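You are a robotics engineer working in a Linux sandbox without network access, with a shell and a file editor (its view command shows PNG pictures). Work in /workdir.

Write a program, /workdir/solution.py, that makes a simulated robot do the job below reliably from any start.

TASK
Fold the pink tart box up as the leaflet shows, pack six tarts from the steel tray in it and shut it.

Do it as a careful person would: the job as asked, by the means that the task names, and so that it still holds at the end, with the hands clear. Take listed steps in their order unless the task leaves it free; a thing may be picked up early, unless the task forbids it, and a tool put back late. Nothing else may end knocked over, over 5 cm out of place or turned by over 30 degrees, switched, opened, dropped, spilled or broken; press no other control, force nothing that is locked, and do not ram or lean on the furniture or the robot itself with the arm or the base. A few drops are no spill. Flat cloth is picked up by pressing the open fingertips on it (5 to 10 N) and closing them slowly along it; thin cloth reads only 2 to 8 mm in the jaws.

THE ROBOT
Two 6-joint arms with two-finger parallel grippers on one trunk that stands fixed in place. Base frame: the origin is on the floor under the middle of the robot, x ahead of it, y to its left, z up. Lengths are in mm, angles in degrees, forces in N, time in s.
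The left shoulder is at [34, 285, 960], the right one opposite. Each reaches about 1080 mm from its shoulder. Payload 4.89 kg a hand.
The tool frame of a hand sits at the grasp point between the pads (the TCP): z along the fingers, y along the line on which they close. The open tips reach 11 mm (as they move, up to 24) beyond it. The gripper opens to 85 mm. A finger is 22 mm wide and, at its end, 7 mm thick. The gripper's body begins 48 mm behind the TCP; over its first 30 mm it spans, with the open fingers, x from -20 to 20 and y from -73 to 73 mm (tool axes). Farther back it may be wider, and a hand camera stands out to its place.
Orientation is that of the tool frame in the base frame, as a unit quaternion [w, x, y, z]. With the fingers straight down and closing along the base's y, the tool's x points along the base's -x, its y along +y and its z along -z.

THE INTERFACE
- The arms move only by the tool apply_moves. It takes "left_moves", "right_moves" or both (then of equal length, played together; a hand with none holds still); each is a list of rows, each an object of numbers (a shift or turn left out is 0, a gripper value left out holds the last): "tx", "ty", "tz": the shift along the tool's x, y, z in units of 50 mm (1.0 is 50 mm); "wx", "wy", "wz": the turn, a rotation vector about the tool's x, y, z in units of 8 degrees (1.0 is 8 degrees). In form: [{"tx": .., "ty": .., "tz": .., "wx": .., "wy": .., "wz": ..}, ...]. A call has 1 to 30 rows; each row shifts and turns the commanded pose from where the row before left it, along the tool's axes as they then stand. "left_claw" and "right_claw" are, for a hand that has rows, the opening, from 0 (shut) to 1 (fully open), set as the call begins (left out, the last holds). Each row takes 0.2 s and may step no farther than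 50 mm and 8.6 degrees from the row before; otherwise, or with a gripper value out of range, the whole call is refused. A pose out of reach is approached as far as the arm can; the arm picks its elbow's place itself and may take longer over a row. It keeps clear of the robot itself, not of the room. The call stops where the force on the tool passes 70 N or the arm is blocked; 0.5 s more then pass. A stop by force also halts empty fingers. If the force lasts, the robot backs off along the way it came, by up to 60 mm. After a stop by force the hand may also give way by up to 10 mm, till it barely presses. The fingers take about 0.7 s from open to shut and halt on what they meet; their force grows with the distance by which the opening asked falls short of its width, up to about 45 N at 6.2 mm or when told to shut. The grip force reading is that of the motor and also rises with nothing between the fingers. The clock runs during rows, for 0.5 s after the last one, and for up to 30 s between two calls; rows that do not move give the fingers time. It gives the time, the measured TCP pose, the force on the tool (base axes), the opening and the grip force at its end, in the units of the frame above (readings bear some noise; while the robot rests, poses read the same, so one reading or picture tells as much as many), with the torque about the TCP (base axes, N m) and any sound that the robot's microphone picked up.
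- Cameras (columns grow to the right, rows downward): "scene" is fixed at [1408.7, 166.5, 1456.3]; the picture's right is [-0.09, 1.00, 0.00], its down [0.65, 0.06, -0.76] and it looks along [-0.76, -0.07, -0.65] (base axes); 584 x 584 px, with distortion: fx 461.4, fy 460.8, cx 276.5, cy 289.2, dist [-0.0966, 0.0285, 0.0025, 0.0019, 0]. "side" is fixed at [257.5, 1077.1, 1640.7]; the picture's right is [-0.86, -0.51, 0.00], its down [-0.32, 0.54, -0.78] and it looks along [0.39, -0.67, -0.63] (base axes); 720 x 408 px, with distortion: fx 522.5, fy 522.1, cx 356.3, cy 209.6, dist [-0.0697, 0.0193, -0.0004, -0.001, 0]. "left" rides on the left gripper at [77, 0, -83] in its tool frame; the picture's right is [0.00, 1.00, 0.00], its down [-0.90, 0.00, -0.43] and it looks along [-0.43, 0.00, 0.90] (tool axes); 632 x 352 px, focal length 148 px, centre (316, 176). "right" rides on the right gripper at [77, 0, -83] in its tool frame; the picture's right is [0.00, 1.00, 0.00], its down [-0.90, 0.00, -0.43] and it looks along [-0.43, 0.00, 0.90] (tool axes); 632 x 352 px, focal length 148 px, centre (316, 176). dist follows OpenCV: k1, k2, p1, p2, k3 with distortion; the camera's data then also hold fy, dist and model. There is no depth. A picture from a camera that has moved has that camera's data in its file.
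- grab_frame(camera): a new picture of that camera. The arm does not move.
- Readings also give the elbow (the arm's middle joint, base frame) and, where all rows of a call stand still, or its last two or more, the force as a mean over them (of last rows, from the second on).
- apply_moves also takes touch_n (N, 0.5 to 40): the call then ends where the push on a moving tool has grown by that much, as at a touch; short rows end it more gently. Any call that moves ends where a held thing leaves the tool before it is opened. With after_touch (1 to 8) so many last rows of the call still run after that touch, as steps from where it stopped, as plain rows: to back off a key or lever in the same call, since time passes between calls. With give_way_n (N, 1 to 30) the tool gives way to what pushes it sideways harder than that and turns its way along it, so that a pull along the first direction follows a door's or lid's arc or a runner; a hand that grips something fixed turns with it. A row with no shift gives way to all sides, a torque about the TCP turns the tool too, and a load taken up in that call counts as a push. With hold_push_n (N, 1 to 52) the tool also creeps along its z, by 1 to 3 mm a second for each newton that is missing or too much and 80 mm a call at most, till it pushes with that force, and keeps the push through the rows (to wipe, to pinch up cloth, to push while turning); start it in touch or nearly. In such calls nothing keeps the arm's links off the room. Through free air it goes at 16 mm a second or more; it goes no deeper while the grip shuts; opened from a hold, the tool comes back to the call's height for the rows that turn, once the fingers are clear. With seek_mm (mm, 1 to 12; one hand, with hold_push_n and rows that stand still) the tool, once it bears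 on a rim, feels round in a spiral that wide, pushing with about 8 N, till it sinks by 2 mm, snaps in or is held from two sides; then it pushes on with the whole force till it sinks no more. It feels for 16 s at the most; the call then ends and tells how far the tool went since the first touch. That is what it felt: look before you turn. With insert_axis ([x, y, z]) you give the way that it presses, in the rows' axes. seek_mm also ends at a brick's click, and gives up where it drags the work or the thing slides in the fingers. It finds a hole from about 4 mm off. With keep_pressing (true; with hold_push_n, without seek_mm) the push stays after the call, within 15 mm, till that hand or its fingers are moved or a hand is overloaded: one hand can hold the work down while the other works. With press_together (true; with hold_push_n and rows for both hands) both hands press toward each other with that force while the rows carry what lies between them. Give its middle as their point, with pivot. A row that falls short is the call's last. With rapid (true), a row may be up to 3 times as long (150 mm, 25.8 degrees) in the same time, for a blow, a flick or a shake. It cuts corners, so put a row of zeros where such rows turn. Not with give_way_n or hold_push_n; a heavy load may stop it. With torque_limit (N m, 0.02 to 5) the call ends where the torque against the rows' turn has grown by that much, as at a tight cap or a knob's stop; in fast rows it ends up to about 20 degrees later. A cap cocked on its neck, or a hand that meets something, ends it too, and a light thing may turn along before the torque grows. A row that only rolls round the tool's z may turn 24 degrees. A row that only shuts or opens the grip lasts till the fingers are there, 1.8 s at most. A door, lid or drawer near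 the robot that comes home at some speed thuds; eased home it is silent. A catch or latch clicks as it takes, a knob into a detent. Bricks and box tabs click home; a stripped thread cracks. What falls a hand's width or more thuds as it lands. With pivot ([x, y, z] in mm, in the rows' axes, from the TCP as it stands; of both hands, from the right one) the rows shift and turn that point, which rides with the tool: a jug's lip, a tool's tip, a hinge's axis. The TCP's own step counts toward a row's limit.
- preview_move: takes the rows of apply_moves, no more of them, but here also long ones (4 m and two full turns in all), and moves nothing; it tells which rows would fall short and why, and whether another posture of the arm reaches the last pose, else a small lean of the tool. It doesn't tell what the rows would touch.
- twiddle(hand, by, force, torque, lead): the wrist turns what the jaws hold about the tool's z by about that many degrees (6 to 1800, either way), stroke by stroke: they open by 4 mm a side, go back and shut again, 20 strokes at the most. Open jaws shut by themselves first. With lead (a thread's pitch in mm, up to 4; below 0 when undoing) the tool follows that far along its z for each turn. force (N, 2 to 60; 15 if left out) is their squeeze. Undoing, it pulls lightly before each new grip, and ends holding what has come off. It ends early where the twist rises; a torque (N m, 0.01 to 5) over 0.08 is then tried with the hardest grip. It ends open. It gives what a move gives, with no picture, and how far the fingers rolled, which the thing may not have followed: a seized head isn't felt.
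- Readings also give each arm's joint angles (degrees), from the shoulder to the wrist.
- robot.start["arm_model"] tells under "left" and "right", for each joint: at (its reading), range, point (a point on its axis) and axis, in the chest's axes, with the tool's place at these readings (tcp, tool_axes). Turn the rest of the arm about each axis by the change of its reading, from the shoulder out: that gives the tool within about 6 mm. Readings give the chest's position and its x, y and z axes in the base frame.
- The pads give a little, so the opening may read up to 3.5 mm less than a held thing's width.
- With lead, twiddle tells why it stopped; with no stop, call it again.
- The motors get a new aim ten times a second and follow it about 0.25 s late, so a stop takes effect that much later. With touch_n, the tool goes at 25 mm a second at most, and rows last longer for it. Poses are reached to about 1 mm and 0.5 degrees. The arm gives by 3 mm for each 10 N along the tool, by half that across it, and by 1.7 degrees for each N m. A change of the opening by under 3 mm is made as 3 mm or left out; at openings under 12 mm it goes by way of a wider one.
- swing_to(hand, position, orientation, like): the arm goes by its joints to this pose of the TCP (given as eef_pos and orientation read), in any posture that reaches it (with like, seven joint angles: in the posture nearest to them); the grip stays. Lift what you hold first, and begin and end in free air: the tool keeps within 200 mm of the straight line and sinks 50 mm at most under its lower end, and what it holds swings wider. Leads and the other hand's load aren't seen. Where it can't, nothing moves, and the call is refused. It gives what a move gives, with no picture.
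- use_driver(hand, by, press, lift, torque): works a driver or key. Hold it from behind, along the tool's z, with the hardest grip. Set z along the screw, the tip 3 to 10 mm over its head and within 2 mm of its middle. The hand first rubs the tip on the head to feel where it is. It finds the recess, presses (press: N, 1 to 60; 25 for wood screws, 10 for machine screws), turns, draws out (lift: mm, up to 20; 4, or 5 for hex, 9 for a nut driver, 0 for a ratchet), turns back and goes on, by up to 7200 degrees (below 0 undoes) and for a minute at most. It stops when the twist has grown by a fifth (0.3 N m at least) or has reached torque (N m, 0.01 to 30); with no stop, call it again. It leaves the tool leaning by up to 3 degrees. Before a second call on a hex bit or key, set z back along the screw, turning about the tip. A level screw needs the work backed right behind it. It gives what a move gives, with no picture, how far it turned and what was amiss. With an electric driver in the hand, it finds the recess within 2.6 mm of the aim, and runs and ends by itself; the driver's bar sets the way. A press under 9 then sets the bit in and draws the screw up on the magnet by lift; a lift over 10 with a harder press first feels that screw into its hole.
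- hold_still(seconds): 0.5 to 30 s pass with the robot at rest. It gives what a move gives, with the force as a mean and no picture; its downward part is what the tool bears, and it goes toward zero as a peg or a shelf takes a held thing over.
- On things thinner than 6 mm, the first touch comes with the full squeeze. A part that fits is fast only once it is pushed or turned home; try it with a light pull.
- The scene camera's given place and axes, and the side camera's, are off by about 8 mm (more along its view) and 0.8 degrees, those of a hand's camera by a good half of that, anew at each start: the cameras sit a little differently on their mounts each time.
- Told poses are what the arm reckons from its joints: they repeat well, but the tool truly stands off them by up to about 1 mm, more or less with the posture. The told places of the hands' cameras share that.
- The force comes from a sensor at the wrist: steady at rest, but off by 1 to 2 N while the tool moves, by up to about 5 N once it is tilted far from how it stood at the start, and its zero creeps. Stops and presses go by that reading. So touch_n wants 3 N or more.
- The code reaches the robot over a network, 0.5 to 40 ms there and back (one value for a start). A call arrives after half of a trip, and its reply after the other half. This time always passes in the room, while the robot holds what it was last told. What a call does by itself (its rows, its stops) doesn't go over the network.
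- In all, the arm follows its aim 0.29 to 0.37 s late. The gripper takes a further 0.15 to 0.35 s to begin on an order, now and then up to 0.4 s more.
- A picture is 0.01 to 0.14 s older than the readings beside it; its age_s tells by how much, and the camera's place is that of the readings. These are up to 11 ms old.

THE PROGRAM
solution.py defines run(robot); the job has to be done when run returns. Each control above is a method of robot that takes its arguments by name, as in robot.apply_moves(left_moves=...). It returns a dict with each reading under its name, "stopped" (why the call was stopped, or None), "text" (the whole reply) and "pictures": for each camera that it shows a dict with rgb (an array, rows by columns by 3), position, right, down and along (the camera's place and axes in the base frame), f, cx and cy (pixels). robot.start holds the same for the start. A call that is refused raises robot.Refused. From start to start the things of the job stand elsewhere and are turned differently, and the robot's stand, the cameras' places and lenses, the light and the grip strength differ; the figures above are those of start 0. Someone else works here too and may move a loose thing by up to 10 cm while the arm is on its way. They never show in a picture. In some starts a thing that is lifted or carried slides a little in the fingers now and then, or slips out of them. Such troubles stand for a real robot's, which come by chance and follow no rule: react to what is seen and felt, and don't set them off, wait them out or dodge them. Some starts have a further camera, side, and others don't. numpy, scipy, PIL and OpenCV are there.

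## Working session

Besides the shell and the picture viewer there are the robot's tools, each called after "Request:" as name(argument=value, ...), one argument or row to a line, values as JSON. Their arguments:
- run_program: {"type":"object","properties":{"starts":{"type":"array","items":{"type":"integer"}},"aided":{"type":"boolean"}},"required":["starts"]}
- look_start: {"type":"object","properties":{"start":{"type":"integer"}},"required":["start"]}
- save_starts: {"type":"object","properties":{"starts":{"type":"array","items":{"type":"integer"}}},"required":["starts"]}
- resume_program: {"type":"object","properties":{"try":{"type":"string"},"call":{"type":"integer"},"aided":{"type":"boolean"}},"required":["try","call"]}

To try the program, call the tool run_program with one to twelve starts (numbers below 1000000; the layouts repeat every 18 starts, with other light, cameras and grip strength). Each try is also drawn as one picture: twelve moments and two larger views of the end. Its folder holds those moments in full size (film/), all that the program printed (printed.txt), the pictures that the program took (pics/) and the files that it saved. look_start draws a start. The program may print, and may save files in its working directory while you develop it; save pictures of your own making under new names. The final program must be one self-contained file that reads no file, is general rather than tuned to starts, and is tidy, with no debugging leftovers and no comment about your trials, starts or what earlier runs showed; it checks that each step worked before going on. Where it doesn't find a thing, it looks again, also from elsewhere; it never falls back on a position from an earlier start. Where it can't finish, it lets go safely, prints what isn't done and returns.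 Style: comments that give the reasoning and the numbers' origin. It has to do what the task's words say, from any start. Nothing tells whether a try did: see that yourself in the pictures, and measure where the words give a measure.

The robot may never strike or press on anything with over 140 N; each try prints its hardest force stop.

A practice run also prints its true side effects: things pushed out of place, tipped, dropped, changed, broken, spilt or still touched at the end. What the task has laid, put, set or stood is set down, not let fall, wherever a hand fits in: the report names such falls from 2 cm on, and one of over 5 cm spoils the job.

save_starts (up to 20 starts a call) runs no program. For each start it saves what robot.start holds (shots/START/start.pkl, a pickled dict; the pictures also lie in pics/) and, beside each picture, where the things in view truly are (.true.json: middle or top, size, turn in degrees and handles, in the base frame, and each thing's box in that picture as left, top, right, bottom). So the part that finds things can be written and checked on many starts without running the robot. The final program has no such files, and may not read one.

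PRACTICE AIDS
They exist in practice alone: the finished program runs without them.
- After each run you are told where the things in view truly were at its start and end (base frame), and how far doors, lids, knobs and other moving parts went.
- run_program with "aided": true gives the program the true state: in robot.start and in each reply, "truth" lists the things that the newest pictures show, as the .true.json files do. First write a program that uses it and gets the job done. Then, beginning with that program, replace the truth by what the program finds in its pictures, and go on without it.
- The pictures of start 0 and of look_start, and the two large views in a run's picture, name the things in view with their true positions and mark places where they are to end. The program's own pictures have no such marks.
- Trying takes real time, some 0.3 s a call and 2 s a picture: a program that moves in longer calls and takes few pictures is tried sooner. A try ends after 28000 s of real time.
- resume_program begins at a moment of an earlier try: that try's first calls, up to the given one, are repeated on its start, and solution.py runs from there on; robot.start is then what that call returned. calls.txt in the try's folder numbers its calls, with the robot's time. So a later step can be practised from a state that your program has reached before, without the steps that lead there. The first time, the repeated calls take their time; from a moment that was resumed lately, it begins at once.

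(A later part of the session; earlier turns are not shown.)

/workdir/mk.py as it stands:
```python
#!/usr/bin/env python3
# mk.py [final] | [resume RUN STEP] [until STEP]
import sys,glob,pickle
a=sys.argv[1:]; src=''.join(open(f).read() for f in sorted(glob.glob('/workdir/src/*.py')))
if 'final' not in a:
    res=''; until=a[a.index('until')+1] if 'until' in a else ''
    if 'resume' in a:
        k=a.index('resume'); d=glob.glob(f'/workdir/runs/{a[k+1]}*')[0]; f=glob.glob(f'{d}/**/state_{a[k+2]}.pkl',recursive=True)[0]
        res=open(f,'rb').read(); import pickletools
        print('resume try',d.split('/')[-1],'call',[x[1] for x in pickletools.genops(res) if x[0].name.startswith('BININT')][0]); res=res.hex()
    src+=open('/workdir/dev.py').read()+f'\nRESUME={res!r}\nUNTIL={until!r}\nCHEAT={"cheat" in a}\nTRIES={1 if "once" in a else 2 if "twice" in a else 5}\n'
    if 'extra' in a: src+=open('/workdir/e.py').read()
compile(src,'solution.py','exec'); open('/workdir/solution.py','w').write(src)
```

```bash
cd /workdir && sed -n 260,690p src/d_job.py
```

```text
            views = self.views_from(left=(place + TABLE * UP, DOWN))
        self.box, self.edge = found, find_table_edge(views, found)
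        self.tarts = find_tarts(views[-1], found.origin + (0, -350, TRAY_FLOOR + TART_TOP), 300)

    def get_ready(self):
        """Correct both cameras' mounts on the blank; views from all round tell tilt from shift."""
        self.bring_to_edge()
        self.travel(right=self.lookout('right', -30, -280, 200))
        views = [self.views_from(left=self.lookout('left', *pose))[0] for pose in (
            (0, 120, 170, -70), (20, 60, 130, 0, -35), (20, 60, 190), (20, 0, 170, 70))]
        self.travel(left=self.lookout('left', 0, 300, 200))
        views += [self.views_from(right=self.lookout('right', *pose))[0] for pose in (
            (0, -40, 170, -70), (0, -30, 190), (20, 0, 130, 0, 35), (-20, -60, 170, 70))]
        mounts = {hand: np.zeros(6) for hand in HANDS}
        box, share = fit_box(self.box, views, (), mounts, (12, 6, 3, 2))
        if share < 0.9:
            raise Trouble('the views of the blank do not agree')
        self.box, self.mounts, self.edge = box, mounts, find_table_edge(views, box)

    # ------------------------------------------------------------------ folding

    def lift_edge(self, crease, axes, front):
        """Lift a panel off the table by friction on its cut edge.

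        Both fingertips stand on the table, one pushing at the edge with 14 N. The hand rolls to
        raise that finger and with it the edge, then swivels so that the edge passes to the other
        finger, well above its tip; that one carries it up along its arc.
        """
        arms, length, inward = self.arms, crease.length, crease.inward
        first = fingertip(30, front, -2 * front)        # outer corner of the first finger

        def pose(d, z, roll, swivel, along=22):
            turn = crease.turn @ rot('x', roll) @ rot('z', swivel) @ crease.turn.T
            return crease.at(d, z, turn @ axes, first, along)

        self.travel({'left': 30}, left=pose(-length - 6, 20, 0, -3))
        arms.go('left', pose(-length - 6, 5, 0, -3))
        arms.go('left', pose(-length - 6, -5, 0, -3), step=2, touch_n=3)
        arms.go('left', arms.shifted('left', 5 * inward - 0.5 * UP), step=6)
        arms.push('left', inward, 14, rest=1, keep_pressing=True)
        place, turned = arms.aim['left']
        d, along, z = (self.box.from_base(place + turned @ first) - crease.point) @ crease.turn
        span = 44                                       # from corner to corner of the two fingers
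        path = [pose(d, z + span * sind(roll) + 0.15 * roll, roll, -3, along) for roll in (1, 2, 3.5, 5, 7)]
        z += span * sind(7) + 1
        path += [pose(d - max(0, span * sind(swivel)), z, 7, swivel, along) for swivel in (-1, 1, 3)]
        d -= span * sind(3)
        path += [pose(d + length * (cosd(7) - cosd(angle)), z + length * (sind(angle) - sind(7)), 7, 3, along)
                 for angle in (9, 12, 15, 18, 22, 26, 30, 34, 38)]
        arms.push('left', inward, 14, *path)

    def fold_panel(self, name, crease, peak, hold=2):
        """Fold a panel with the left hand's finger edges: card keeps a good half of its fold."""
        # The camera stays on the robot's side, so on the far side it goes ahead of the fingers.
        far = crease.turn[0, 0] < -0.5
        axes, front = (DOWN, 11) if far else (crease.turn @ DOWN, -11)
        length, angle = crease.length, self.box.angles[name]

        def pose(d, z):
            return crease.at(d, z, axes, fingertip(30, front))

        if angle < 15:
            self.lift_edge(crease, axes, front)
            path = []
        else:
            self.travel({'left': 30}, left=pose(-length - 8, 20))
            path = [pose(-length - 8, 4)] + [
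                pose(3 - length * cosd(step), max(4, length * sind(step) - 12)) for step in range(15, 50, 8)]
        reach = length - 9
        arc = [pose(*crease.face(step, reach)) for step in (90, 110, 130, 145, 158) if step < peak]
        path += [pose(-0.62 * length, 0.61 * length), pose(-0.38 * length, 0.72 * length), *arc]
        path += [pose(reach, 7.5), pose(reach, 1)] if peak == 180 else [pose(*crease.face(peak, reach))]
        self.arms.go('left', *path, step=13, rest=hold)
        self.arms.go('left', *arc[::-1], pose(-12, length + 2), pose(-12, 100), step=22)

    def fold_until(self, name, crease, peak, least, y):
        """Fold a panel, and again if it springs back too far: the longer a fold is held, the more stays."""
        for hold in (6 if peak == 180 else 2, 25, 60):
            if self.box.angles[name] >= least:
                return
            self.fold_panel(name, crease, peak, hold)
            ears = [ear for ear in EARS if PANELS[ear][0] == name]
            self.box.angles.update({name: peak / 2}, **dict.fromkeys(ears, -40))    # the floor bends ears back
            self.inspect(y, [name, *ears[:1]])
        self.require([name], least)

    def fold_sides(self):
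        """Picture 2. Sides that stay under 85 degrees would trap the inner wall later."""
        self.bring_to_edge()
        self.pin('right', (0, -50))
        for name, sx in NEAR_FAR:
            self.fold_until(f'{name} side', Crease(self, (sx * SIDE_X, 30), 90 + 90 * sx, SIDE), 180, 85, 30)

    def fold_ear(self, sx, sy):
        """Turn an ear in with one finger and pinch it against its side, which the other one backs.

        The fingers stay upright and low, or the side would give instead of the ear's crease.
        """
        def pose(x, y, z=16):
            return self.at([sx * x, sy * y, z], tilted(-90))

        go = self.arms.go
        self.travel({'left': 0}, left=pose(152, 88, 70))
        go('left', pose(152, 88), pose(140, 102), pose(124, 114), pose(108, 117), step=25)
        go('left', *[pose(105, 117)] * 3, pose(100, 100), pose(96, 84), pose(86, 60), pose(84, 46), claw=44, step=9)
        go('left', pose(91, 44), claw=26, rest=1)
        go('left', pose(97, 44), claw=13, rest=2)
        go('left', pose(97, 44, 40), pose(97, 44, 100), step=25)

    def fold_ears(self):
        """Picture 3. The pinning finger moves out of the way of the front ears."""
        for end, sy, spot in (('back', 1, (0, -50)), ('front', -1, (0, -112))):
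            if end == 'front' or not self.pins:
                self.unpin()
                self.bring_to_edge()
                self.pin('right', spot, 35)
            for name, sx in NEAR_FAR[::-sy]:
                if self.box.angles[f'{name} {end} ear'] < 45:
                    self.fold_ear(sx, sy)
                    self.box.angles[f'{name} {end} ear'] = 90
        self.unpin()
        self.survey(SIDES + EARS)
        self.require(EARS, 45)

    def scoop(self, hand, crease, top):
        """Slip a leaning finger under a panel's overhanging end; its path up to the angle top.

        The panel's edge rides on the finger, which follows the edge's arc so that nothing has to
        slide, until the two lie flat on each other at 45 degrees. Then the tip pushes on the face.
        """
        side = 1 if hand == 'right' else -1
        axes, offset, length = tilted(0, 45 * side), fingertip(0, 0, 7 * side), crease.length

        # The hand, 40 mm wide, dips below the table's top, so it has to stay beside the table.
        x = min(self.edge_at(crease.point[1] - side * (length + beyond)) for beyond in (0, 110)) - 25

        def pose(d, z):
            return crease.at(d, z, axes, offset, -side * x)

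        self.travel({hand: 0}, **{hand: pose(-length - 45, 25)})
        if not self.arms.go(hand, pose(-length - 45, -11), pose(-length - 10, -11), touch_n=8):
            raise Trouble("the finger does not pass the table's edge")
        return [pose(*np.add(crease.face(angle, length), (10.6, -10.6))) for angle in range(0, 45, 9)] + [
            pose(*crease.face(angle, length - 15)) for angle in (*range(45, top, 10), top)]

    def crease_wall_top(self):
        """Break the two creases of the wall's top while the table backs them: the ears don't."""
        self.bring_to_edge()
        self.pin('left', (0, -84))
        crease = Crease(self, (0, -LID_Y), 90, TOP + INNER)

        def pose(angle):
            return crease.at(*crease.face(angle, 40), tilted(0, 45), fingertip(0, 0, 7), 15)

        # The finger moves to the middle, clear of the ear, before it goes over.
        self.arms.go('right', *self.scoop('right', crease, 55), *map(pose, (55, 75, 95, 115, 130, 140)),
                     step=12, rest=2)
        self.arms.go('right', *map(pose, (120, 100, 80, 60)), self.at([-15, -200, 40], tilted(0, 45)), step=20)
        self.unpin()
        self.box.angles.update({'front wall': 0, 'wall top': 67})
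        self.survey(['wall top'])
        self.require(['wall top'], 50)

    def roll_front_wall(self):
        """Pictures 4 to 6: raise the front wall, roll the inner wall over the ears, lock it."""
        arms = self.arms
        self.bring_to_edge()
        self.pin('left', (0, 40))

        def outer(y, z, lean, width):
            """The inner face of the finger that stays outside the box, at its tip."""
            return self.at([0, y, z], tilted(0, lean), fingertip(width, 0, -width / 2))

        def astride(z):
            return self.at([0, FRONT_Y, z], tilted())

        arms.go('right', *self.scoop('right', Crease(self, (0, -WALL_Y), 90, WALL + 2), 65),
                outer(-97, 35, 62, 0), outer(-84, 42, 62, 0), step=10)
        # One finger holds the wall while the other opens over the inner wall and bears it down.
        arms.go('right', outer(-88, 36, 62, 22), claw=22, rest=1)
        arms.go('right', outer(-81, 42, 62, 44), claw=44, rest=2)
        rolled = arms.go('right', *(outer(-78, z, lean, 44) for z, lean in (
            (43, 50), (43, 35), (43, 20), (42, 8), (39, 0))), step=10, touch_n=12)
        for _ in range(3):
            if not (rolled and arms.go('right', outer(-78, 37, 0, 32), outer(-78, 7, 0, 32),
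                                       claw=32, step=8, touch_n=15)):
                raise Trouble('the inner wall has caught on something')
            # A low pinch drives the tabs over the floor to their slots; each clicks as it drops in.
            arms.go('right', outer(-78, 7, 0, 24), claw=24, rest=2)
            arms.go('right', astride(7), claw=16, step=5, rest=3)
            arms.go('right', astride(7), claw=0, rest=5)
            home = 5 < arms.width('right') < 10.5       # wall, ear and inner wall lie flat on each other
            arms.go('right', *[astride(7)] * 4, astride(70), claw=32, step=20)
            if home and arms.clicks >= 2:
                break
        if not home:
            raise Trouble('the inner wall is not home')
        arms.go('right', astride(58), claw=0, rest=3)
        arms.push('right', -UP, 12, rest=3)
        arms.rise('right')
        self.unpin()
        self.box.angles.update(dict.fromkeys([*SIDES, *FRONT, 'inner wall'], 90))
        self.survey(['front wall'])
        self.require(['front wall'], 80)
        self.box.angles['front wall'] = 90

    def crease_lid(self):
        """The folds of picture 8, made while the table backs the lid.

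        The wings must pass inside the sides. The flap must stay short of square: its spring
        against the front wall is what keeps the lid down.
        """
        self.bring_to_edge()
        self.pin('right', (0, 147))
        for name, sx in NEAR_FAR:
            self.fold_until(f'{name} wing', Crease(self, (sx * LID_X, 225), 90 + 90 * sx, WING), 180, 85, 230)
        self.fold_until('flap', Crease(self, (0, FLAP_Y), -90, FLAP), 135, 58, 230)
        self.unpin()

    def raise_lid(self):
        """Picture 7: stand the back wall and the lid up; then set the box wholly on the table."""
        arms = self.arms
        self.bring_to_edge()

        def astride(z):
            return self.at([-20, FRONT_Y, z], rot('y', -lean) @ DOWN)

        lean = arms.lean_needed('right', self.box.to_base([-20, FRONT_Y, 90]), DOWN, (0, -1, 0))
        self.travel({'right': 26, 'left': 0}, right=astride(95), left=self.at([-85, 320, 100], tilted(0, -45)))
        self.confirm('right')
        arms.go('right', astride(65))
        if not arms.go('right', astride(25), touch_n=6):
            raise Trouble('the fingers do not get astride the front wall')
        arms.go('right', astride(25), claw=0, rest=4)
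        if not 4 < arms.width('right') < 11:
            raise Trouble('the fingers have missed the front wall')
        path = self.scoop('left', Crease(self, (0, WALL_Y), -90, WALL + LID), 98)
        arms.go('left', *path, step=18, rest=5)
        arms.go('left', *path[:2:-1], self.at([-85, 360, 90], tilted(0, -45)), step=25)
        self.box = self.box.moved(*self.place_at_edge(SIDE_X + 8, [(SIDE_X, WALL_Y + 10)], 60))
        if not arms.go('right', astride(25), touch_n=8):
            raise Trouble('something is in the way of the box')
        arms.go('right', *[astride(25)] * 3, astride(100), claw=26)
        self.box.angles['back wall'] = 36
        self.survey(BACK)
        self.require(['back wall'], 22)

    # ------------------------------------------------------------------ packing

    def free_yaw(self, tart, others):
        """The turn of the jaws, near the diagonal, that keeps them clear of walls and other tarts."""
        def clearance(yaw):
            def corners(spread):
                return [self.box.from_base(tart) + rot('z', yaw) @ (x, y, 0)
                        for x in (-11, 0, 11) for y in (-spread, spread)]

            # Beside a tart the fingers spread 35 mm to each side, at the height of the walls 48.
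            inside = [min(SIDE_X - 1 - abs(x), y - FRONT_Y - 4, WALL_Y - y) for x, y, _ in corners(48)]
            gaps = inside if self.in_box(tart) else [-8 - gap for gap in inside]
            return min(gaps + [apart(corner, self.box.from_base(other)) - TART
                               for corner in corners(35) for other in others])

        return max(range(-45, 91, 15), key=lambda yaw: min(clearance(yaw), 1) - abs(yaw - 45) / 100)

    def carry(self, tart, others, slot):
        """Take a tart by its rim and set it down in a slot, never higher than it has to go."""
        arms, box, yaw = self.arms, self.box, self.free_yaw(tart, others)
        target = box.to_base([*slot, CARD + 1])
        # The tart stays level only if the hand keeps one lean, about its closing line.
        lean = max(arms.lean_needed('right', point + 90 * UP, axes, -axes[:, 1]) for point, axes in (
            (tart, box.axes @ tilted(yaw)), (target, box.axes @ tilted(45))))

        def pose(foot, z, yaw=45):
            """The jaws round a tart whose foot is z above a point, their lowest corner 6 mm higher."""
            axes = box.axes @ tilted(yaw) @ rot('y', -lean)
            return foot + (z + 6 + 11 * sind(lean)) * UP - axes @ fingertip(TART_GRIP), axes

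        def seen(point, span, complaint):
            tarts = find_tarts(self.view('right'), point, span)
            if not tarts:
                raise Trouble(complaint)
            return min(tarts, key=lambda other: apart(other, point))

        def slid():
            """How far the tart has slid in the jaws."""
            place, axes = arms.pose('right')
            top = place + axes @ fingertip(TART_GRIP) + (TART_TOP - 6 - 11 * sind(lean)) * UP
            return seen(top, 11, 'the tart has slipped out of the fingers') - top

        def bear(*path, **options):
            return arms.go('right', *path, on_loss=slid, **options)

        def set_down(foot, yaw=45):
            arms.go('right', pose(foot, 0, yaw), step=8)
            arms.go('right', *[pose(foot, 0, yaw)] * 3, pose(foot, 27, yaw), pose(foot, 72, yaw), claw=52, step=25)

        self.travel({'right': 56}, right=pose(tart - TART_TOP * UP, 52, yaw))
        foot = seen(tart, 25, 'the tart is no longer there') - TART_TOP * UP
        arms.go('right', pose(foot, 25, yaw))
        if not arms.go('right', pose(foot, 0, yaw), touch_n=4):
            raise Trouble('the fingers have met something beside the tart')
        arms.grip('right', TART_GRIP)
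        bear(pose(foot, 26, yaw), step=13)
        slid()
        middle = box.to_base([0, -25, CARD])
        if not self.in_box(tart):
            gate = box.to_base([0, -112, CARD])
            z = 28 if box.from_base(tart)[1] < -112 else 60     # from beside the box, over its walls
            bear(pose(foot, z, yaw), pose(gate, z), pose(gate, 60), pose(middle, 60), step=30)
            if not self.unmoved('right'):
                bear(pose(foot, 60, yaw), pose(foot, 26, yaw), step=30)
                set_down(foot, yaw)
                raise Trouble('the box has been moved')
        bear(pose(target, 27), step=20)
        target = target - slid()
        bear(pose(target, 24))
        set_down(target)

    def survey_packed(self):
        """The tarts in the box; from a second place too if one that was set down doesn't show."""
        packed = []
        for y, z in ((-50, 135), (-15, 175)):
            views = self.views_from(right=self.along_box('right', y, z))
            if not self.measure(views):
                raise Trouble('the box is not to be seen')
            packed += [tart for tart in find_tarts(views[0], self.box.to_base([0, 0, CARD + 1 + TART_TOP]), 125)
                       if self.in_box(tart) and all(apart(tart, other) > 40 for other in packed)]
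            if len(packed) >= len(self.filled):
                break
        return packed

    def pack(self, count):
        """Fill so many slots. A tart that has fallen or slid into the box is set down properly first."""
        for _ in range(len(SLOTS)):
            packed = self.survey_packed()
            spots = [self.box.from_base(tart) for tart in packed]
            # Within 6 mm of its slot a tart leaves room for its neighbours and the lid's wings and flap.
            self.filled = [slot for slot in self.filled if any(apart(slot, spot) < 6 for spot in spots)]
            strays = [k for k, spot in enumerate(spots) if all(apart(slot, spot) >= 6 for slot in self.filled)]
            if strays:
                tart, spot = packed.pop(strays[0]), spots.pop(strays[0])
                slots = sorted(SLOTS, key=lambda slot: apart(slot, spot))
            elif len(packed) >= count:
                return
            else:
                self.survey_tarts(len(SLOTS) - len(packed))
                if not self.tarts:
                    raise Trouble('no tart is to be seen')
                tart, slots = max(self.tarts, key=lambda tart: apart(tart, self.arms.shoulders['right'])), SLOTS
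            free = [slot for slot in slots if all(apart(slot, spot) > 2 * TART - 2 for spot in spots)]
            if not free:
                raise Trouble('no place in the box is free')
            self.carry(tart, [other for other in packed + self.tarts if apart(other, tart) > TART], free[0])
            self.filled.append(free[0])
        raise Trouble('the tarts do not stay in their places')

    def shut(self):
        """Picture 9: the left hand swings the lid over, the right one steadies the box and tucks."""
        arms = self.arms

        def on_lid(angle, distance=118):
            """The left fingertip on the lid's outside; the back wall comes home first."""
            wall = np.interp(angle, [0, 60, 100, 150, 180], [0, 60, 88, 89, 90])
            return self.at([0, WALL_Y + WALL * cosd(wall) + distance * cosd(angle) + sind(angle),
                            1 + WALL * sind(wall) + distance * sind(angle) - cosd(angle)],
                           tilted(0, -45), fingertip(0, 0, -7))

        def ahead(y, z):
            return self.at([0, y, z], tilted(0, 40), fingertip(0, 0, 7))

        self.travel(dict.fromkeys(HANDS, 0), left=self.at([0, 310, 70], tilted(0, -45)), right=ahead(-100, 62))
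        self.confirm('right')
        arms.move({'left': [on_lid(16)], 'right': [ahead(-92, 35), ahead(-78, 35)]})
        arms.go('left', *map(on_lid, range(25, 101, 10)), step=15)
        # The finger slides down the lid to leave room for the other hand.
        arms.go('left', *map(on_lid, range(105, 156, 10), (118, 110, 98, 86, 76, 70)), step=10)
        arms.go('right', ahead(-100, 45), ahead(-100, 84), ahead(-80, 86), step=15)
        arms.go('right', ahead(-72, 83), ahead(-65, 79), ahead(-59, 77), step=4)
        arms.move({'left': [on_lid(161, 70), on_lid(166, 70)], 'right': [ahead(-61, 66), ahead(-63, 66)]}, step=4)
        arms.go('right', ahead(-85, 70), ahead(-120, 100), step=10)
        arms.go('left', on_lid(178, 70), step=3, touch_n=25)
        arms.push('left', -UP, 12, rest=3)
        arms.rise('left', by=110)
        self.box.angles.update({'back wall': 90, 'lid': 90, 'flap': 90})
        self.travel(left=self.at([0, 360, 170], tilted(0, -45)))
        self.survey(BACK)
        self.require(BACK, 82)


# Each step: what it does, its method, and the creases to measure afresh after it has gone wrong.
STEPS = (('find the blank', Job.find_things, None),
         ("bring the blank to the table's edge", Job.get_ready, ()),
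         ('fold the sides up', Job.fold_sides, SIDES + EARS),
         ('fold the ears in', Job.fold_ears, SIDES + EARS),
         ("crease the front wall's top", Job.crease_wall_top, FRONT),
         ('roll the front wall over the ears and lock it', Job.roll_front_wall, FRONT),
         ("fold the lid's wings and flap", Job.crease_lid, LID_FLAPS),
         ('raise the back wall', Job.raise_lid, BACK),
         *((f'pack tart {count}', functools.partial(Job.pack, count=count), ()) for count in range(1, len(SLOTS) + 1)),
         ('shut the lid', Job.shut, BACK))


def attempt(job, step, creases, tries=5):
    """Do a step; after a mishap let go, look again and repeat it. Whether it got done."""
    for number in range(tries):
        try:
            if number and creases is not None:
                job.survey(creases)
            step(job)
            return True
        except (Trouble, job.robot.Refused) as trouble:
            print(f'Trouble: {trouble}.')
            try:
                job.let_go()
            except (Trouble, job.robot.Refused):
                break
    return False


def run(robot):
    job = Job(robot)
    for number, (_, step, creases) in enumerate(STEPS):
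        if not attempt(job, step, creases):
            print('Not done: ' + '; '.join(what for what, *_ in STEPS[number:]) + '.')
            return
    print('The box is folded, packed with six tarts and shut.')
```

```bash
cd /workdir && cat dev.py fn.sh; ls runs | tail -20
```

```text
# ================================================================= dev wrapper (not in the final file)
import pickle, time, sys, traceback
np.set_printoptions(precision=1, suppress=True, linewidth=200)
TN = {'left side': 'near side', 'right side': 'far side', 'left lid wing': 'near wing', 'right lid wing': 'far wing', 'lid flap': 'flap',
      'left front ear': 'near front ear', 'right front ear': 'far front ear', 'left back ear': 'near back ear', 'right back ear': 'far back ear'}
def short(n): return {'front wall': 'FW', 'lid': 'lid', 'flap': 'flap'}.get(n) or ''.join(w[0] for w in n.split())
class Dev:
    truth = {}; seen = {}; box = None; n = 0; job = None; tarts = []; fresh = {}; views = []; fmax = 0
def where(k=1):
    fr = sys._getframe(); names = []
    while fr:
        if isinstance(fr.f_locals.get('self'), Job) and fr.f_lineno < DEVLINE: names.append(f'{fr.f_code.co_name}:{fr.f_lineno}')
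        fr = fr.f_back
    return '<'.join([n for n in names if not n.startswith(('travel', 'views_from', 'confirm', 'bear'))][:k])
def D(*a): print(re.sub(r'  +', ' ', ' '.join(map(str, a))), file=open('detail.txt', 'a'))
def P(*a): print(re.sub(r'  +', ' ', ' '.join(map(str, a)))); D(*a)
DEVLINE = sys._getframe().f_lineno - 25
_call = Arms.call
def call(self, control, **a):
    _call(self, control, **a); Dev.n += 1; r = self.now
    if control == 'grab_frame':
        if Dev.last != 'grab_frame': Dev.fresh = {}
        Dev.tarts = [t for t in r.get('truth', []) if t['name'] == 'tart']; Dev.views.append(Dev.n)
    Dev.last = control
    for t in r.get('truth', []):
        n = t['name'].replace('pink tart box ', ''); n = TN.get(n, n)
        if 'now' in t: Dev.truth[n] = Dev.fresh[n] = t['now']
        if n == 'pink tart box': Dev.box = t
    msg = (r['text'].split('clock')[0] + (r['stopped'] or '')).strip()
    heard = [l for l in r['text'].splitlines() if 'heard' in l]
    if control == 'apply_moves':
        hs = [h for h in HANDS if h + '_moves' in a]; b = Dev.job.box
        ch = {k: round(v) for k, v in Dev.truth.items() if abs(Dev.seen.get(k, 0) - v) > 1.5}; Dev.seen.update(ch)
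        line = f"#{Dev.n} {r['clock']} {where()} " + ' '.join(
            f"{h[0]}{b.from_base(self.pose(h)[0] + 24 * self.pose(h)[1][:, 2]).round()}F{(self.force(h) @ b.axes).round()}w{self.width(h):.0f}" for h in hs).replace('.', '') \
            + (f" g{r['right_gripper_force']}" if 'carry' in where() else '') + (' STOP' + r['stopped'][14:17] + r['stopped'].split(': ')[-1][:12] if r['stopped'] else '') + ' ' + ' '.join(f'{short(k)}={v}' for k, v in ch.items())
        D(line, msg[:100] if not r['stopped'] else '', *heard)
        if (msg and 'as much as was asked' not in msg and 'held thing' not in msg) or any('click' not in l for l in heard): print('!!', line[:100], '|', msg[:140], *heard)
Dev.last = ''; Arms.call = call
_fit = fit_box
def fit_box(*a, **k):
    out = _fit(*a, **k); Dev.share = out[1]; Dev.fitted = out[0]; return out
def dump(self, views, creases, kind):
    pickle.dump((self.box.__dict__, self.mounts, creases, [(n, v.open) for n, v in zip(Dev.views[-len(views):], views)], dict(Dev.truth), Dev.box), open(f'{kind}{Dev.n:03d}.pkl', 'wb'))
_vi = View.__init__
def vi(self, hand, picture, mounts, jaws_open=True): _vi(self, hand, picture, mounts, jaws_open); self.open = jaws_open
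View.__init__ = vi
_measure = Job.measure
def measure(self, views, creases=()):
    t = time.time(); prior = self.box; dump(self, views, creases, 'm'); ok = _measure(self, views, creases)
    b = Dev.fitted; s = f"  see#{Dev.n} q{Dev.share:.2f} {time.time() - t:.0f}s"; odd = Dev.share < 0.8
    if Dev.box:
        e = b.origin - [*Dev.box['centre'][:2], 740]; s += f" err{e} {b.yaw - Dev.box['yaw']:.1f}"; odd |= self.mounts is not None and (np.hypot(*e[:2]) > 4.5 or abs(b.yaw - Dev.box['yaw']) > 1)
    else: s += f" at{b.origin} {b.yaw:.1f}"
    odd |= b.distance(prior) > 20 or any(abs(b.angles[k] - Dev.fresh[k]) > (30 if k in EARS else 7) for k in creases if k in Dev.fresh)
    (P if odd else D)(s, *[f"{short(k)}={b.angles[k]:.0f}" + (f"/{Dev.truth[k]:.0f}" + ('' if k in Dev.fresh else '?') if k in Dev.truth else '') for k in creases])
    return ok
Job.measure = measure
_unmoved = Job.unmoved
def unmoved(self, *hands):
    F = self.fit; self.fit = lambda box, views: (dump(self, views, (), 'c'), F(box, views))[1]
    ok = _unmoved(self, *hands); del self.fit; d = Dev.fitted.distance(self.box)
    (P if Dev.share < 0.55 or d > (6 if self.mounts else 15) else D)(f'  confirm#{Dev.n} {where()} q{Dev.share:.2f} d{d:.1f}')
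    return ok
Job.unmoved = unmoved
_ft = find_tarts
def find_tarts(view, middle, span):
    out = _ft(view, middle, span); T = [t['centre'] for t in Dev.tarts]
    D(f'  tarts#{Dev.n} span{span} n{len(out)}', *[(t - min(T, key=lambda c: apart(c, t))).round(1) if T else t.round() for t in out]); return out
def run(robot):
    steps = list(STEPS); nm = lambda f: getattr(f, '__name__', None) or f'pack{f.keywords["count"]}'; names = [nm(s[1]) for s in STEPS]
    if RESUME:
        Dev.n, name, state = pickle.loads(bytes.fromhex(RESUME)); steps = steps[names.index(name):]; robot.start.setdefault('arm_model', state.pop('model'))
    job = Dev.job = Job(robot)
    if RESUME:
        bd = state.pop('box'); bd['angles'] = {**job.box.angles, **bd['angles']}; job.box.__dict__.update(bd); aim = state.pop('aim'); job.arms.aim.update({h: aim[h] for h in state['pins']}); job.__dict__.update(state)
    def noisy(step):
        def f(job):
            try: step(job)
            except Trouble as e:
                P(f'TROUBLE #{Dev.n}', e, *[f'{f.name}:{f.lineno}' for f in traceback.extract_tb(e.__traceback__)][1:3]); raise
        return f
    for what, step, creases in steps:
        name = nm(step)
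        pickle.dump((Dev.n, name, {**{k: v for k, v in job.__dict__.items() if k not in ('robot', 'arms', 'box')}, 'box': job.box.__dict__, 'aim': job.arms.aim, 'model': robot.start['arm_model']}), open(f'state_{name}.pkl', 'wb'))
        D(f'== {name} #{Dev.n} t={job.arms.now["clock"]}', job.box.origin, round(job.box.yaw, 1))
        if name == UNTIL: break
        if not attempt(job, noisy(step), creases, TRIES): P('GAVE UP', name); break
    P('end clicks', job.arms.clicks, *[f'{short(k)}={v:.0f}' for k, v in job.box.angles.items() if k in BACK + LID_FLAPS])
s () 
{ 
    awk -v a=$2 -v b=$3 '{match($0,/#[0-9]+/); n=substr($0,RSTART+1,RLENGTH-1)+0; if(RSTART&&n>=a&&n<=b) print}' runs/$1/detail.txt | cut -c1-${4:-150};
    echo
}
044_start5
045_start5
046_start5
047_start5
048_start4
048_start5
049_start4
050_start0
050_start1
050_start13
050_start15
050_start2
050_start3
051_start3
052_start10
052_start14
052_start3
052_start6
052_start7
052_start8
```

```bash
cd /workdir && python3 mk.py && ls v | tail -30 && ls runs/052_start8 | head -30 && cat runs/052_start8/printed.txt
```

```text
a.png
b.png
leaflet.png
c005.pkl
c009.pkl
c035.pkl
c038.pkl
c074.pkl
c077.pkl
c095.pkl
c098.pkl
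c108.pkl
c111.pkl
c133.pkl
c136.pkl
c169.pkl
c196.pkl
c218.pkl
c240.pkl
c261.pkl
c282.pkl
c304.pkl
c313.pkl
calls.txt
detail.txt
film
film.png
m015.pkl
m049.pkl
m059.pkl
m093.pkl
m106.pkl
m131.pkl
 see#93 q0.95 2s err[-0.4 -0.8 0.1] 0.3 ns=89/89? fs=91/89? nbe=54/88 fbe=90/88 nfe=90/87 ffe=90/88
end clicks 2 bw=86 lid=93 flap=90 nw=98 fw=97
```

Request:
run_program(
  starts=[9,11,12,16,17],
  aided=true,
)

```text
start 9: the program ran to its end; ended at 634 s after 347 calls; force stops 0; side effects: none; picture: runs/053_start9/film.png
truly, at the start (base frame, mm): pink tart box middle [780.0, 136.0, 741.0], turned -10.0 degrees; tart middle [772.0, -214.0, 754.0], turned 85.0 degrees; pink tart box inside top [780.0, 138.0, 742.0], turned -10.0 degrees; tart middle [750.0, -138.0, 754.0], turned 131.0 degrees; tart middle [673.0, -160.0, 754.0], turned 108.0 degrees; tart middle [795.0, -290.0, 754.0], turned 39.0 degrees; tart middle [696.0, -236.0, 754.0], turned 62.0 degrees; tart middle [718.0, -312.0, 754.0], turned 16.0 degrees; pink tart box left front ear middle [637.0, 58.0, 741.0], turned to -0.0 degrees (shut 90.0, open 0.0); pink tart box left side middle [654.0, 158.0, 741.0], turned to 0.0 degrees (shut 90.0, open 0.0); pink tart box left back ear middle [672.0, 258.0, 741.0], turned to 0.0 degrees (shut 90.0, open 0.0); pink tart box front wall middle [762.0, 36.0, 741.0], turned to -0.0 degrees (shut 90.0, open 0.0); pink tart box wall top middle [757.0, 7.0, 741.0], turned to -0.0 degrees (shut 90.0, open 0.0); steel tray middle [734.0, -225.0, 746.0], turned 16.0 degrees; pink tart box inner wall middle [752.0, -21.0, 741.0], turned to -0.0 degrees (shut 90.0, open 0.0); pink tart box back wall middle [798.0, 237.0, 741.0], turned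 to -0.0 degrees (shut 90.0, open 0.0)
truly, at the end (base frame, mm): pink tart box middle [696.0, 55.0, 741.0], turned -1.0 degrees; tart middle [752.0, 85.0, 753.0], turned 39.0 degrees; pink tart box inside top [696.0, 56.0, 742.0], turned -1.0 degrees; tart middle [695.0, 85.0, 753.0], turned 131.0 degrees; tart middle [751.0, 30.0, 753.0], turned 85.0 degrees; tart middle [696.0, 32.0, 753.0], turned 103.0 degrees; tart middle [640.0, 87.0, 753.0], turned 16.0 degrees; tart middle [639.0, 32.0, 753.0], turned 61.0 degrees; pink tart box wall top middle [695.0, -18.0, 794.0], turned to 90.0 degrees (shut 90.0, open 0.0); pink tart box lid middle [696.0, 61.0, 794.0], turned to 92.0 degrees (shut 90.0, open 0.0); pink tart box lid flap middle [695.0, -11.0, 772.0], turned to 87.7 degrees (shut 90.0, open 0.0); pink tart box inner wall middle [695.0, -15.0, 768.0], turned to 89.2 degrees (shut 90.0, open 0.0); pink tart box front wall middle [695.0, -21.0, 768.0], turned to 89.5 degrees (shut 90.0, open 0.0); pink tart box left front ear middle [623.0, -17.0, 767.0], turned to 89.6 degrees (shut 90.0, open 0.0); pink tart box right front ear middle [767.0, -19.0, 767.0], turned to 89.6 degrees (shut 90.0, open 0.0); pink tart box left lid wing middle [600.0, 59.0, 774.0], turned to 93.8 degrees (shut 90.0, open 0.0)
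truly, parts that move: pink tart box left front ear turns from 90 (shut) to 0 (open) degrees: -0 at the start, -79.8 to 166.2 on the way, 89.6 at the end; pink tart box left side turns from 90 (shut) to 0 (open) degrees: 0 at the start, -0.5 to 163.8 on the way, 90.1 at the end; pink tart box left back ear turns from 90 (shut) to 0 (open) degrees: 0 at the start, -79.8 to 165.3 on the way, 89.5 at the end; pink tart box front wall turns from 90 (shut) to 0 (open) degrees: -0 at the start, -0.1 to 90.1 on the way, 89.5 at the end; pink tart box wall top turns from 90 (shut) to 0 (open) degrees: -0 at the start, -0 to 132.7 on the way, 90 at the end; pink tart box inner wall turns from 90 (shut) to 0 (open) degrees: -0 at the start, -0 to 106.7 on the way, 89.2 at the end; pink tart box back wall turns from 90 (shut) to 0 (open) degrees: -0 at the start, -0.1 to 90.5 on the way, 87.6 at the end; pink tart box right front ear turns from 90 (shut) to 0 (open) degrees: -0 at the start, -79.2 to 165.3 on the way, 89.6 at the end
 confirm#182 raise_lid:1048 q0.13 d5.4
TROUBLE #182 the box has been moved raise_lid:1048 confirm:695
Trouble: the box has been moved.
 confirm#189 raise_lid:1048 q0.52 d1.5
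end clicks 2 bw=87 lid=92 flap=90 nw=97 fw=97

start 11: the program ran to its end; ended at 652 s after 357 calls; force stops 0; side effects: none; picture: runs/053_start11/film.png
truly, at the start (base frame, mm): pink tart box middle [670.0, 113.0, 741.0], turned 32.0 degrees; tart middle [764.0, -316.0, 754.0], turned 85.0 degrees; pink tart box inside top [669.0, 115.0, 742.0], turned 32.0 degrees; tart middle [625.0, -241.0, 754.0], turned 177.0 degrees; tart middle [656.0, -349.0, 754.0], turned 108.0 degrees; tart middle [725.0, -387.0, 754.0], turned 62.0 degrees; tart middle [694.0, -279.0, 754.0], turned 131.0 degrees; tart middle [586.0, -312.0, 754.0], turned 154.0 degrees; pink tart box back wall middle [615.0, 200.0, 741.0], turned to -0.0 degrees (shut 90.0, open 0.0); pink tart box front wall middle [725.0, 27.0, 741.0], turned to -0.0 degrees (shut 90.0, open 0.0); pink tart box left side middle [562.0, 45.0, 741.0], turned to 0.0 degrees (shut 90.0, open 0.0); pink tart box right side middle [778.0, 182.0, 741.0], turned to 0.0 degrees (shut 90.0, open 0.0); pink tart box wall top middle [740.0, 3.0, 741.0], turned to -0.0 degrees (shut 90.0, open 0.0); pink tart box left back ear middle [508.0, 131.0, 741.0], turned to 0.0 degrees (shut 90.0, open 0.0); pink tart box right back ear middle [723.0, 267.0, 741.0], turned to 0.0 degrees (shut 90.0, open 0.0); pink tart box left front ear middle [617.0, -41.0, 741.0], turned to -0.0 degrees (shut 90.0, open 0.0)
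truly, at the end (base frame, mm): pink tart box middle [596.0, 57.0, 741.0], turned 0.0 degrees; tart middle [651.0, 88.0, 753.0], turned 84.0 degrees; pink tart box inside top [596.0, 59.0, 742.0], turned 0.0 degrees; tart middle [594.0, 89.0, 753.0], turned 62.0 degrees; tart middle [650.0, 35.0, 753.0], turned 130.0 degrees; tart middle [593.0, 33.0, 753.0], turned 107.0 degrees; tart middle [539.0, 88.0, 753.0], turned 176.0 degrees; tart middle [540.0, 35.0, 753.0], turned 154.0 degrees; pink tart box wall top middle [596.0, -16.0, 794.0], turned to 94.6 degrees (shut 90.0, open 0.0); pink tart box lid middle [596.0, 63.0, 794.0], turned to 92.1 degrees (shut 90.0, open 0.0); pink tart box lid flap middle [596.0, -9.0, 772.0], turned to 87.7 degrees (shut 90.0, open 0.0); pink tart box inner wall middle [596.0, -13.0, 767.0], turned to 84.6 degrees (shut 90.0, open 0.0); pink tart box front wall middle [596.0, -19.0, 768.0], turned to 89.5 degrees (shut 90.0, open 0.0); pink tart box left front ear middle [524.0, -16.0, 767.0], turned to 89.6 degrees (shut 90.0, open 0.0); pink tart box right front ear middle [668.0, -15.0, 767.0], turned to 89.6 degrees (shut 90.0, open 0.0); pink tart box left lid wing middle [500.0, 59.0, 774.0], turned to 93.9 degrees (shut 90.0, open 0.0)
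truly, parts that move: pink tart box back wall turns from 90 (shut) to 0 (open) degrees: -0 at the start, -0.3 to 90.5 on the way, 87.7 at the end; pink tart box front wall turns from 90 (shut) to 0 (open) degrees: -0 at the start, -0.1 to 90.5 on the way, 89.5 at the end; pink tart box left side turns from 90 (shut) to 0 (open) degrees: 0 at the start, -0.9 to 163.9 on the way, 90.2 at the end; pink tart box right side turns from 90 (shut) to 0 (open) degrees: 0 at the start, 0 to 163.6 on the way, 90.2 at the end; pink tart box wall top turns from 90 (shut) to 0 (open) degrees: -0 at the start, -0 to 132.4 on the way, 94.6 at the end; pink tart box left back ear turns from 90 (shut) to 0 (open) degrees: 0 at the start, -79.8 to 165.5 on the way, 89.5 at the end; pink tart box right back ear turns from 90 (shut) to 0 (open) degrees: 0 at the start, -79.8 to 167.4 on the way, 90 at the end; pink tart box left front ear turns from 90 (shut) to 0 (open) degrees: -0 at the start, -79.8 to 167.4 on the way, 89.6 at the end
 see#15 q0.95 1s err[-3.7 -1.8 -5.2] 0.1
end clicks 2 bw=87 lid=92 flap=90 nw=98 fw=99

start 12: the program ran to its end; ended at 531 s after 282 calls; force stops 0; side effects: none; picture: runs/053_start12/film.png
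truly, at the start (base frame, mm): pink tart box middle [774.0, 215.0, 741.0], turned 15.0 degrees; tart middle [707.0, -159.0, 754.0], turned -71.0 degrees; pink tart box inside top [773.0, 217.0, 742.0], turned 15.0 degrees; tart middle [856.0, -107.0, 754.0], turned 21.0 degrees; tart middle [808.0, -208.0, 754.0], turned -2.0 degrees; tart middle [882.0, -183.0, 754.0], turned 44.0 degrees; tart middle [781.0, -133.0, 754.0], turned -25.0 degrees; tart middle [733.0, -234.0, 754.0], turned -48.0 degrees; pink tart box left back ear middle [624.0, 280.0, 741.0], turned to 0.0 degrees (shut 90.0, open 0.0); pink tart box left lid wing middle [607.0, 380.0, 741.0], turned to 0.0 degrees (shut 90.0, open 0.0); pink tart box left side middle [651.0, 182.0, 741.0], turned to 0.0 degrees (shut 90.0, open 0.0); pink tart box back wall middle [747.0, 314.0, 741.0], turned to -0.0 degrees (shut 90.0, open 0.0); pink tart box lid middle [722.0, 408.0, 741.0], turned to 0.0 degrees (shut 90.0, open 0.0); pink tart box left front ear middle [678.0, 84.0, 741.0], turned to -0.0 degrees (shut 90.0, open 0.0); pink tart box lid flap middle [697.0, 498.0, 741.0], turned to 0.0 degrees (shut 90.0, open 0.0); pink tart box front wall middle [801.0, 117.0, 741.0], turned to -0.0 degrees (shut 90.0, open 0.0)
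truly, at the end (base frame, mm): pink tart box middle [694.0, 61.0, 741.0], turned 0.0 degrees; tart middle [747.0, 91.0, 753.0], turned 37.0 degrees; pink tart box inside top [694.0, 63.0, 742.0], turned 0.0 degrees; tart middle [856.0, -107.0, 754.0], turned 21.0 degrees; tart middle [808.0, -208.0, 754.0], turned -2.0 degrees; tart middle [707.0, -159.0, 754.0], turned -71.0 degrees; tart middle [781.0, -133.0, 754.0], turned -25.0 degrees; tart middle [733.0, -234.0, 754.0], turned -48.0 degrees; pink tart box right back ear middle [766.0, 135.0, 767.0], turned to 88.7 degrees (shut 90.0, open 0.0); pink tart box right side middle [795.0, 62.0, 768.0], turned to 90.1 degrees (shut 90.0, open 0.0); pink tart box wall top middle [694.0, -12.0, 794.0], turned to 94.9 degrees (shut 90.0, open 0.0); pink tart box right lid wing middle [789.0, 232.0, 829.0], turned to 94.0 degrees (shut 90.0, open 0.0); pink tart box back wall middle [693.0, 159.0, 756.0], turned to 34.2 degrees (shut 90.0, open 0.0); pink tart box right front ear middle [766.0, -11.0, 767.0], turned to 89.6 degrees (shut 90.0, open 0.0); pink tart box inner wall middle [694.0, -9.0, 767.0], turned to 84.3 degrees (shut 90.0, open 0.0); pink tart box front wall middle [694.0, -15.0, 768.0], turned to 89.5 degrees (shut 90.0, open 0.0)
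truly, parts that move: pink tart box left back ear turns from 90 (shut) to 0 (open) degrees: 0 at the start, -79.8 to 166.6 on the way, 87.7 at the end; pink tart box left lid wing turns from 90 (shut) to 0 (open) degrees: 0 at the start, -1.5 to 172 on the way, 93.7 at the end; pink tart box left side turns from 90 (shut) to 0 (open) degrees: 0 at the start, -0.5 to 163.7 on the way, 90.1 at the end; pink tart box back wall turns from 90 (shut) to 0 (open) degrees: -0 at the start, -0.1 to 34.5 on the way, 34.2 at the end; pink tart box lid turns from 90 (shut) to 0 (open) degrees: 0 at the start, 0 to 9.8 on the way, 9.8 at the end; pink tart box left front ear turns from 90 (shut) to 0 (open) degrees: -0 at the start, -79.8 to 167.6 on the way, 89.6 at the end; pink tart box lid flap turns from 90 (shut) to 0 (open) degrees: 0 at the start, 0 to 134.8 on the way, 69.5 at the end; pink tart box front wall turns from 90 (shut) to 0 (open) degrees: -0 at the start, -0.1 to 90.2 on the way, 89.5 at the end
 see#200 q0.79 1s err[-0.7 -0.7 -0.1] 0.4 bw=33/34? lid=2/10?
TROUBLE #216 the tart has slipped out of the fingers pack:1171 carry:1133
Trouble: the tart has slipped out of the fingers.
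TROUBLE #232 the tart has slipped out of the fingers pack:1171 carry:1122
Trouble: the tart has slipped out of the fingers.
TROUBLE #248 the tart has slipped out of the fingers pack:1171 carry:1122
Trouble: the tart has slipped out of the fingers.
TROUBLE #264 the tart has slipped out of the fingers pack:1171 carry:1122
Trouble: the tart has slipped out of the fingers.
TROUBLE #280 the tart has slipped out of the fingers pack:1171 carry:1122
Trouble: the tart has slipped out of the fingers.
GAVE UP pack1
end clicks 2 bw=33 lid=2 flap=67 nw=97 fw=97

start 16: the program ran to its end; ended at 636 s after 354 calls; force stops 0; side effects: none; picture: runs/053_start16/film.png
truly, at the start (base frame, mm): pink tart box middle [777.0, 62.0, 741.0], turned -6.0 degrees; tart middle [795.0, -395.0, 754.0], turned 20.0 degrees; pink tart box inside top [777.0, 63.0, 742.0], turned -6.0 degrees; tart middle [843.0, -293.0, 754.0], turned 89.0 degrees; tart middle [740.0, -247.0, 754.0], turned 112.0 degrees; tart middle [768.0, -321.0, 754.0], turned 66.0 degrees; tart middle [815.0, -219.0, 754.0], turned 135.0 degrees; tart middle [870.0, -367.0, 754.0], turned 43.0 degrees; pink tart box left side middle [650.0, 75.0, 741.0], turned to 0.0 degrees (shut 90.0, open 0.0); pink tart box left back ear middle [661.0, 176.0, 741.0], turned to 0.0 degrees (shut 90.0, open 0.0); pink tart box left front ear middle [639.0, -26.0, 741.0], turned to -0.0 degrees (shut 90.0, open 0.0); pink tart box left lid wing middle [681.0, 276.0, 741.0], turned to 0.0 degrees (shut 90.0, open 0.0); pink tart box back wall middle [787.0, 163.0, 741.0], turned to -0.0 degrees (shut 90.0, open 0.0); pink tart box front wall middle [766.0, -40.0, 741.0], turned to -0.0 degrees (shut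 90.0, open 0.0); pink tart box lid middle [798.0, 260.0, 741.0], turned to 0.0 degrees (shut 90.0, open 0.0); pink tart box wall top middle [763.0, -69.0, 741.0], turned to -0.0 degrees (shut 90.0, open 0.0)
truly, at the end (base frame, mm): pink tart box middle [694.0, 59.0, 741.0], turned 0.0 degrees; tart middle [753.0, 91.0, 753.0], turned 43.0 degrees; pink tart box inside top [694.0, 60.0, 742.0], turned 0.0 degrees; tart middle [696.0, 91.0, 753.0], turned 89.0 degrees; tart middle [752.0, 36.0, 753.0], turned 140.0 degrees; tart middle [693.0, 36.0, 753.0], turned 20.0 degrees; tart middle [639.0, 92.0, 753.0], turned 66.0 degrees; tart middle [640.0, 37.0, 753.0], turned 112.0 degrees; pink tart box wall top middle [694.0, -15.0, 794.0], turned to 90.1 degrees (shut 90.0, open 0.0); pink tart box lid middle [694.0, 65.0, 794.0], turned to 92.2 degrees (shut 90.0, open 0.0); pink tart box lid flap middle [694.0, -7.0, 772.0], turned to 87.6 degrees (shut 90.0, open 0.0); pink tart box inner wall middle [694.0, -11.0, 768.0], turned to 89.2 degrees (shut 90.0, open 0.0); pink tart box front wall middle [694.0, -17.0, 768.0], turned to 89.5 degrees (shut 90.0, open 0.0); pink tart box left front ear middle [623.0, -14.0, 767.0], turned to 89.6 degrees (shut 90.0, open 0.0); pink tart box right front ear middle [766.0, -15.0, 767.0], turned to 89.6 degrees (shut 90.0, open 0.0); pink tart box left lid wing middle [598.0, 62.0, 774.0], turned to 93.6 degrees (shut 90.0, open 0.0)
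truly, parts that move: pink tart box left side turns from 90 (shut) to 0 (open) degrees: 0 at the start, -1.7 to 163.7 on the way, 90.7 at the end; pink tart box left back ear turns from 90 (shut) to 0 (open) degrees: 0 at the start, -79.8 to 165.1 on the way, 89.5 at the end; pink tart box left front ear turns from 90 (shut) to 0 (open) degrees: -0 at the start, -79.8 to 166.5 on the way, 89.6 at the end; pink tart box left lid wing turns from 90 (shut) to 0 (open) degrees: 0 at the start, -1.2 to 172 on the way, 93.6 at the end; pink tart box back wall turns from 90 (shut) to 0 (open) degrees: -0 at the start, -0.9 to 90.5 on the way, 87.7 at the end; pink tart box front wall turns from 90 (shut) to 0 (open) degrees: -0 at the start, -0.1 to 90 on the way, 89.5 at the end; pink tart box lid turns from 90 (shut) to 0 (open) degrees: 0 at the start, -0.2 to 92.2 on the way, 92.2 at the end; pink tart box wall top turns from 90 (shut) to 0 (open) degrees: -0 at the start, -0 to 135.1 on the way, 90.1 at the end
 confirm#224 carry:1128 q0.45 d3.5
end clicks 2 bw=86 lid=92 flap=90 nw=97 fw=97

start 17: the program ran to its end; ended at 680 s after 370 calls; force stops 0; side effects: none; picture: runs/053_start17/film.png
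truly, at the start (base frame, mm): pink tart box middle [735.0, 244.0, 741.0], turned 11.0 degrees; tart middle [723.0, -173.0, 754.0], turned -170.0 degrees; pink tart box inside top [734.0, 246.0, 742.0], turned 11.0 degrees; tart middle [769.0, -109.0, 754.0], turned 144.0 degrees; tart middle [658.0, -126.0, 754.0], turned -147.0 degrees; tart middle [611.0, -189.0, 754.0], turned -101.0 degrees; tart middle [676.0, -237.0, 754.0], turned -124.0 degrees; tart middle [705.0, -62.0, 754.0], turned 167.0 degrees; pink tart box left side middle [609.0, 221.0, 741.0], turned to 0.0 degrees (shut 90.0, open 0.0); pink tart box left front ear middle [628.0, 121.0, 741.0], turned to -0.0 degrees (shut 90.0, open 0.0); steel tray middle [690.0, -149.0, 746.0], turned 144.0 degrees; pink tart box left back ear middle [591.0, 320.0, 741.0], turned to 0.0 degrees (shut 90.0, open 0.0); pink tart box front wall middle [754.0, 144.0, 741.0], turned to -0.0 degrees (shut 90.0, open 0.0); pink tart box wall top middle [759.0, 116.0, 741.0], turned to -0.0 degrees (shut 90.0, open 0.0); pink tart box inner wall middle [764.0, 87.0, 741.0], turned to -0.0 degrees (shut 90.0, open 0.0); pink tart box back wall middle [716.0, 345.0, 741.0], turned to -0.0 degrees (shut 90.0, open 0.0)
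truly, at the end (base frame, mm): pink tart box middle [646.0, 107.0, 741.0], turned 0.0 degrees; tart middle [702.0, 139.0, 753.0], turned 145.0 degrees; pink tart box inside top [646.0, 109.0, 742.0], turned 0.0 degrees; tart middle [645.0, 139.0, 753.0], turned 167.0 degrees; tart middle [701.0, 84.0, 753.0], turned -170.0 degrees; tart middle [644.0, 85.0, 753.0], turned -147.0 degrees; tart middle [588.0, 139.0, 753.0], turned -124.0 degrees; tart middle [589.0, 84.0, 753.0], turned -102.0 degrees; pink tart box wall top middle [646.0, 34.0, 794.0], turned to 95.1 degrees (shut 90.0, open 0.0); pink tart box lid middle [646.0, 114.0, 794.0], turned to 92.0 degrees (shut 90.0, open 0.0); pink tart box lid flap middle [646.0, 42.0, 772.0], turned to 87.7 degrees (shut 90.0, open 0.0); pink tart box inner wall middle [646.0, 38.0, 767.0], turned to 84.1 degrees (shut 90.0, open 0.0); pink tart box front wall middle [646.0, 31.0, 768.0], turned to 89.5 degrees (shut 90.0, open 0.0); pink tart box left front ear middle [574.0, 35.0, 767.0], turned to 89.6 degrees (shut 90.0, open 0.0); pink tart box right front ear middle [718.0, 34.0, 767.0], turned to 89.6 degrees (shut 90.0, open 0.0); pink tart box left lid wing middle [551.0, 111.0, 774.0], turned to 94.1 degrees (shut 90.0, open 0.0)
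truly, parts that move: pink tart box left side turns from 90 (shut) to 0 (open) degrees: 0 at the start, -1.9 to 164 on the way, 90.2 at the end; pink tart box left front ear turns from 90 (shut) to 0 (open) degrees: -0 at the start, -79.8 to 165.4 on the way, 89.6 at the end; pink tart box left back ear turns from 90 (shut) to 0 (open) degrees: 0 at the start, -79.8 to 165.7 on the way, 89.6 at the end; pink tart box front wall turns from 90 (shut) to 0 (open) degrees: -0 at the start, -0.1 to 90 on the way, 89.5 at the end; pink tart box wall top turns from 90 (shut) to 0 (open) degrees: -0 at the start, -0 to 132.6 on the way, 95.1 at the end; pink tart box inner wall turns from 90 (shut) to 0 (open) degrees: -0 at the start, -0 to 107.1 on the way, 84.1 at the end; pink tart box back wall turns from 90 (shut) to 0 (open) degrees: -0 at the start, -1.3 to 90.5 on the way, 87.7 at the end; pink tart box right front ear turns from 90 (shut) to 0 (open) degrees: -0 at the start, -79.8 to 165.7 on the way, 89.6 at the end
 confirm#184 raise_lid:1048 q0.74 d6.0
TROUBLE #203 the tart is no longer there pack:1171 carry:1116
Trouble: the tart is no longer there.
TROUBLE #217 the fingers have met something beside the tart pack:1171 carry:1119
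Trouble: the fingers have met something beside the tart.
end clicks 2 bw=87 lid=92 flap=90 nw=98 fw=97
```

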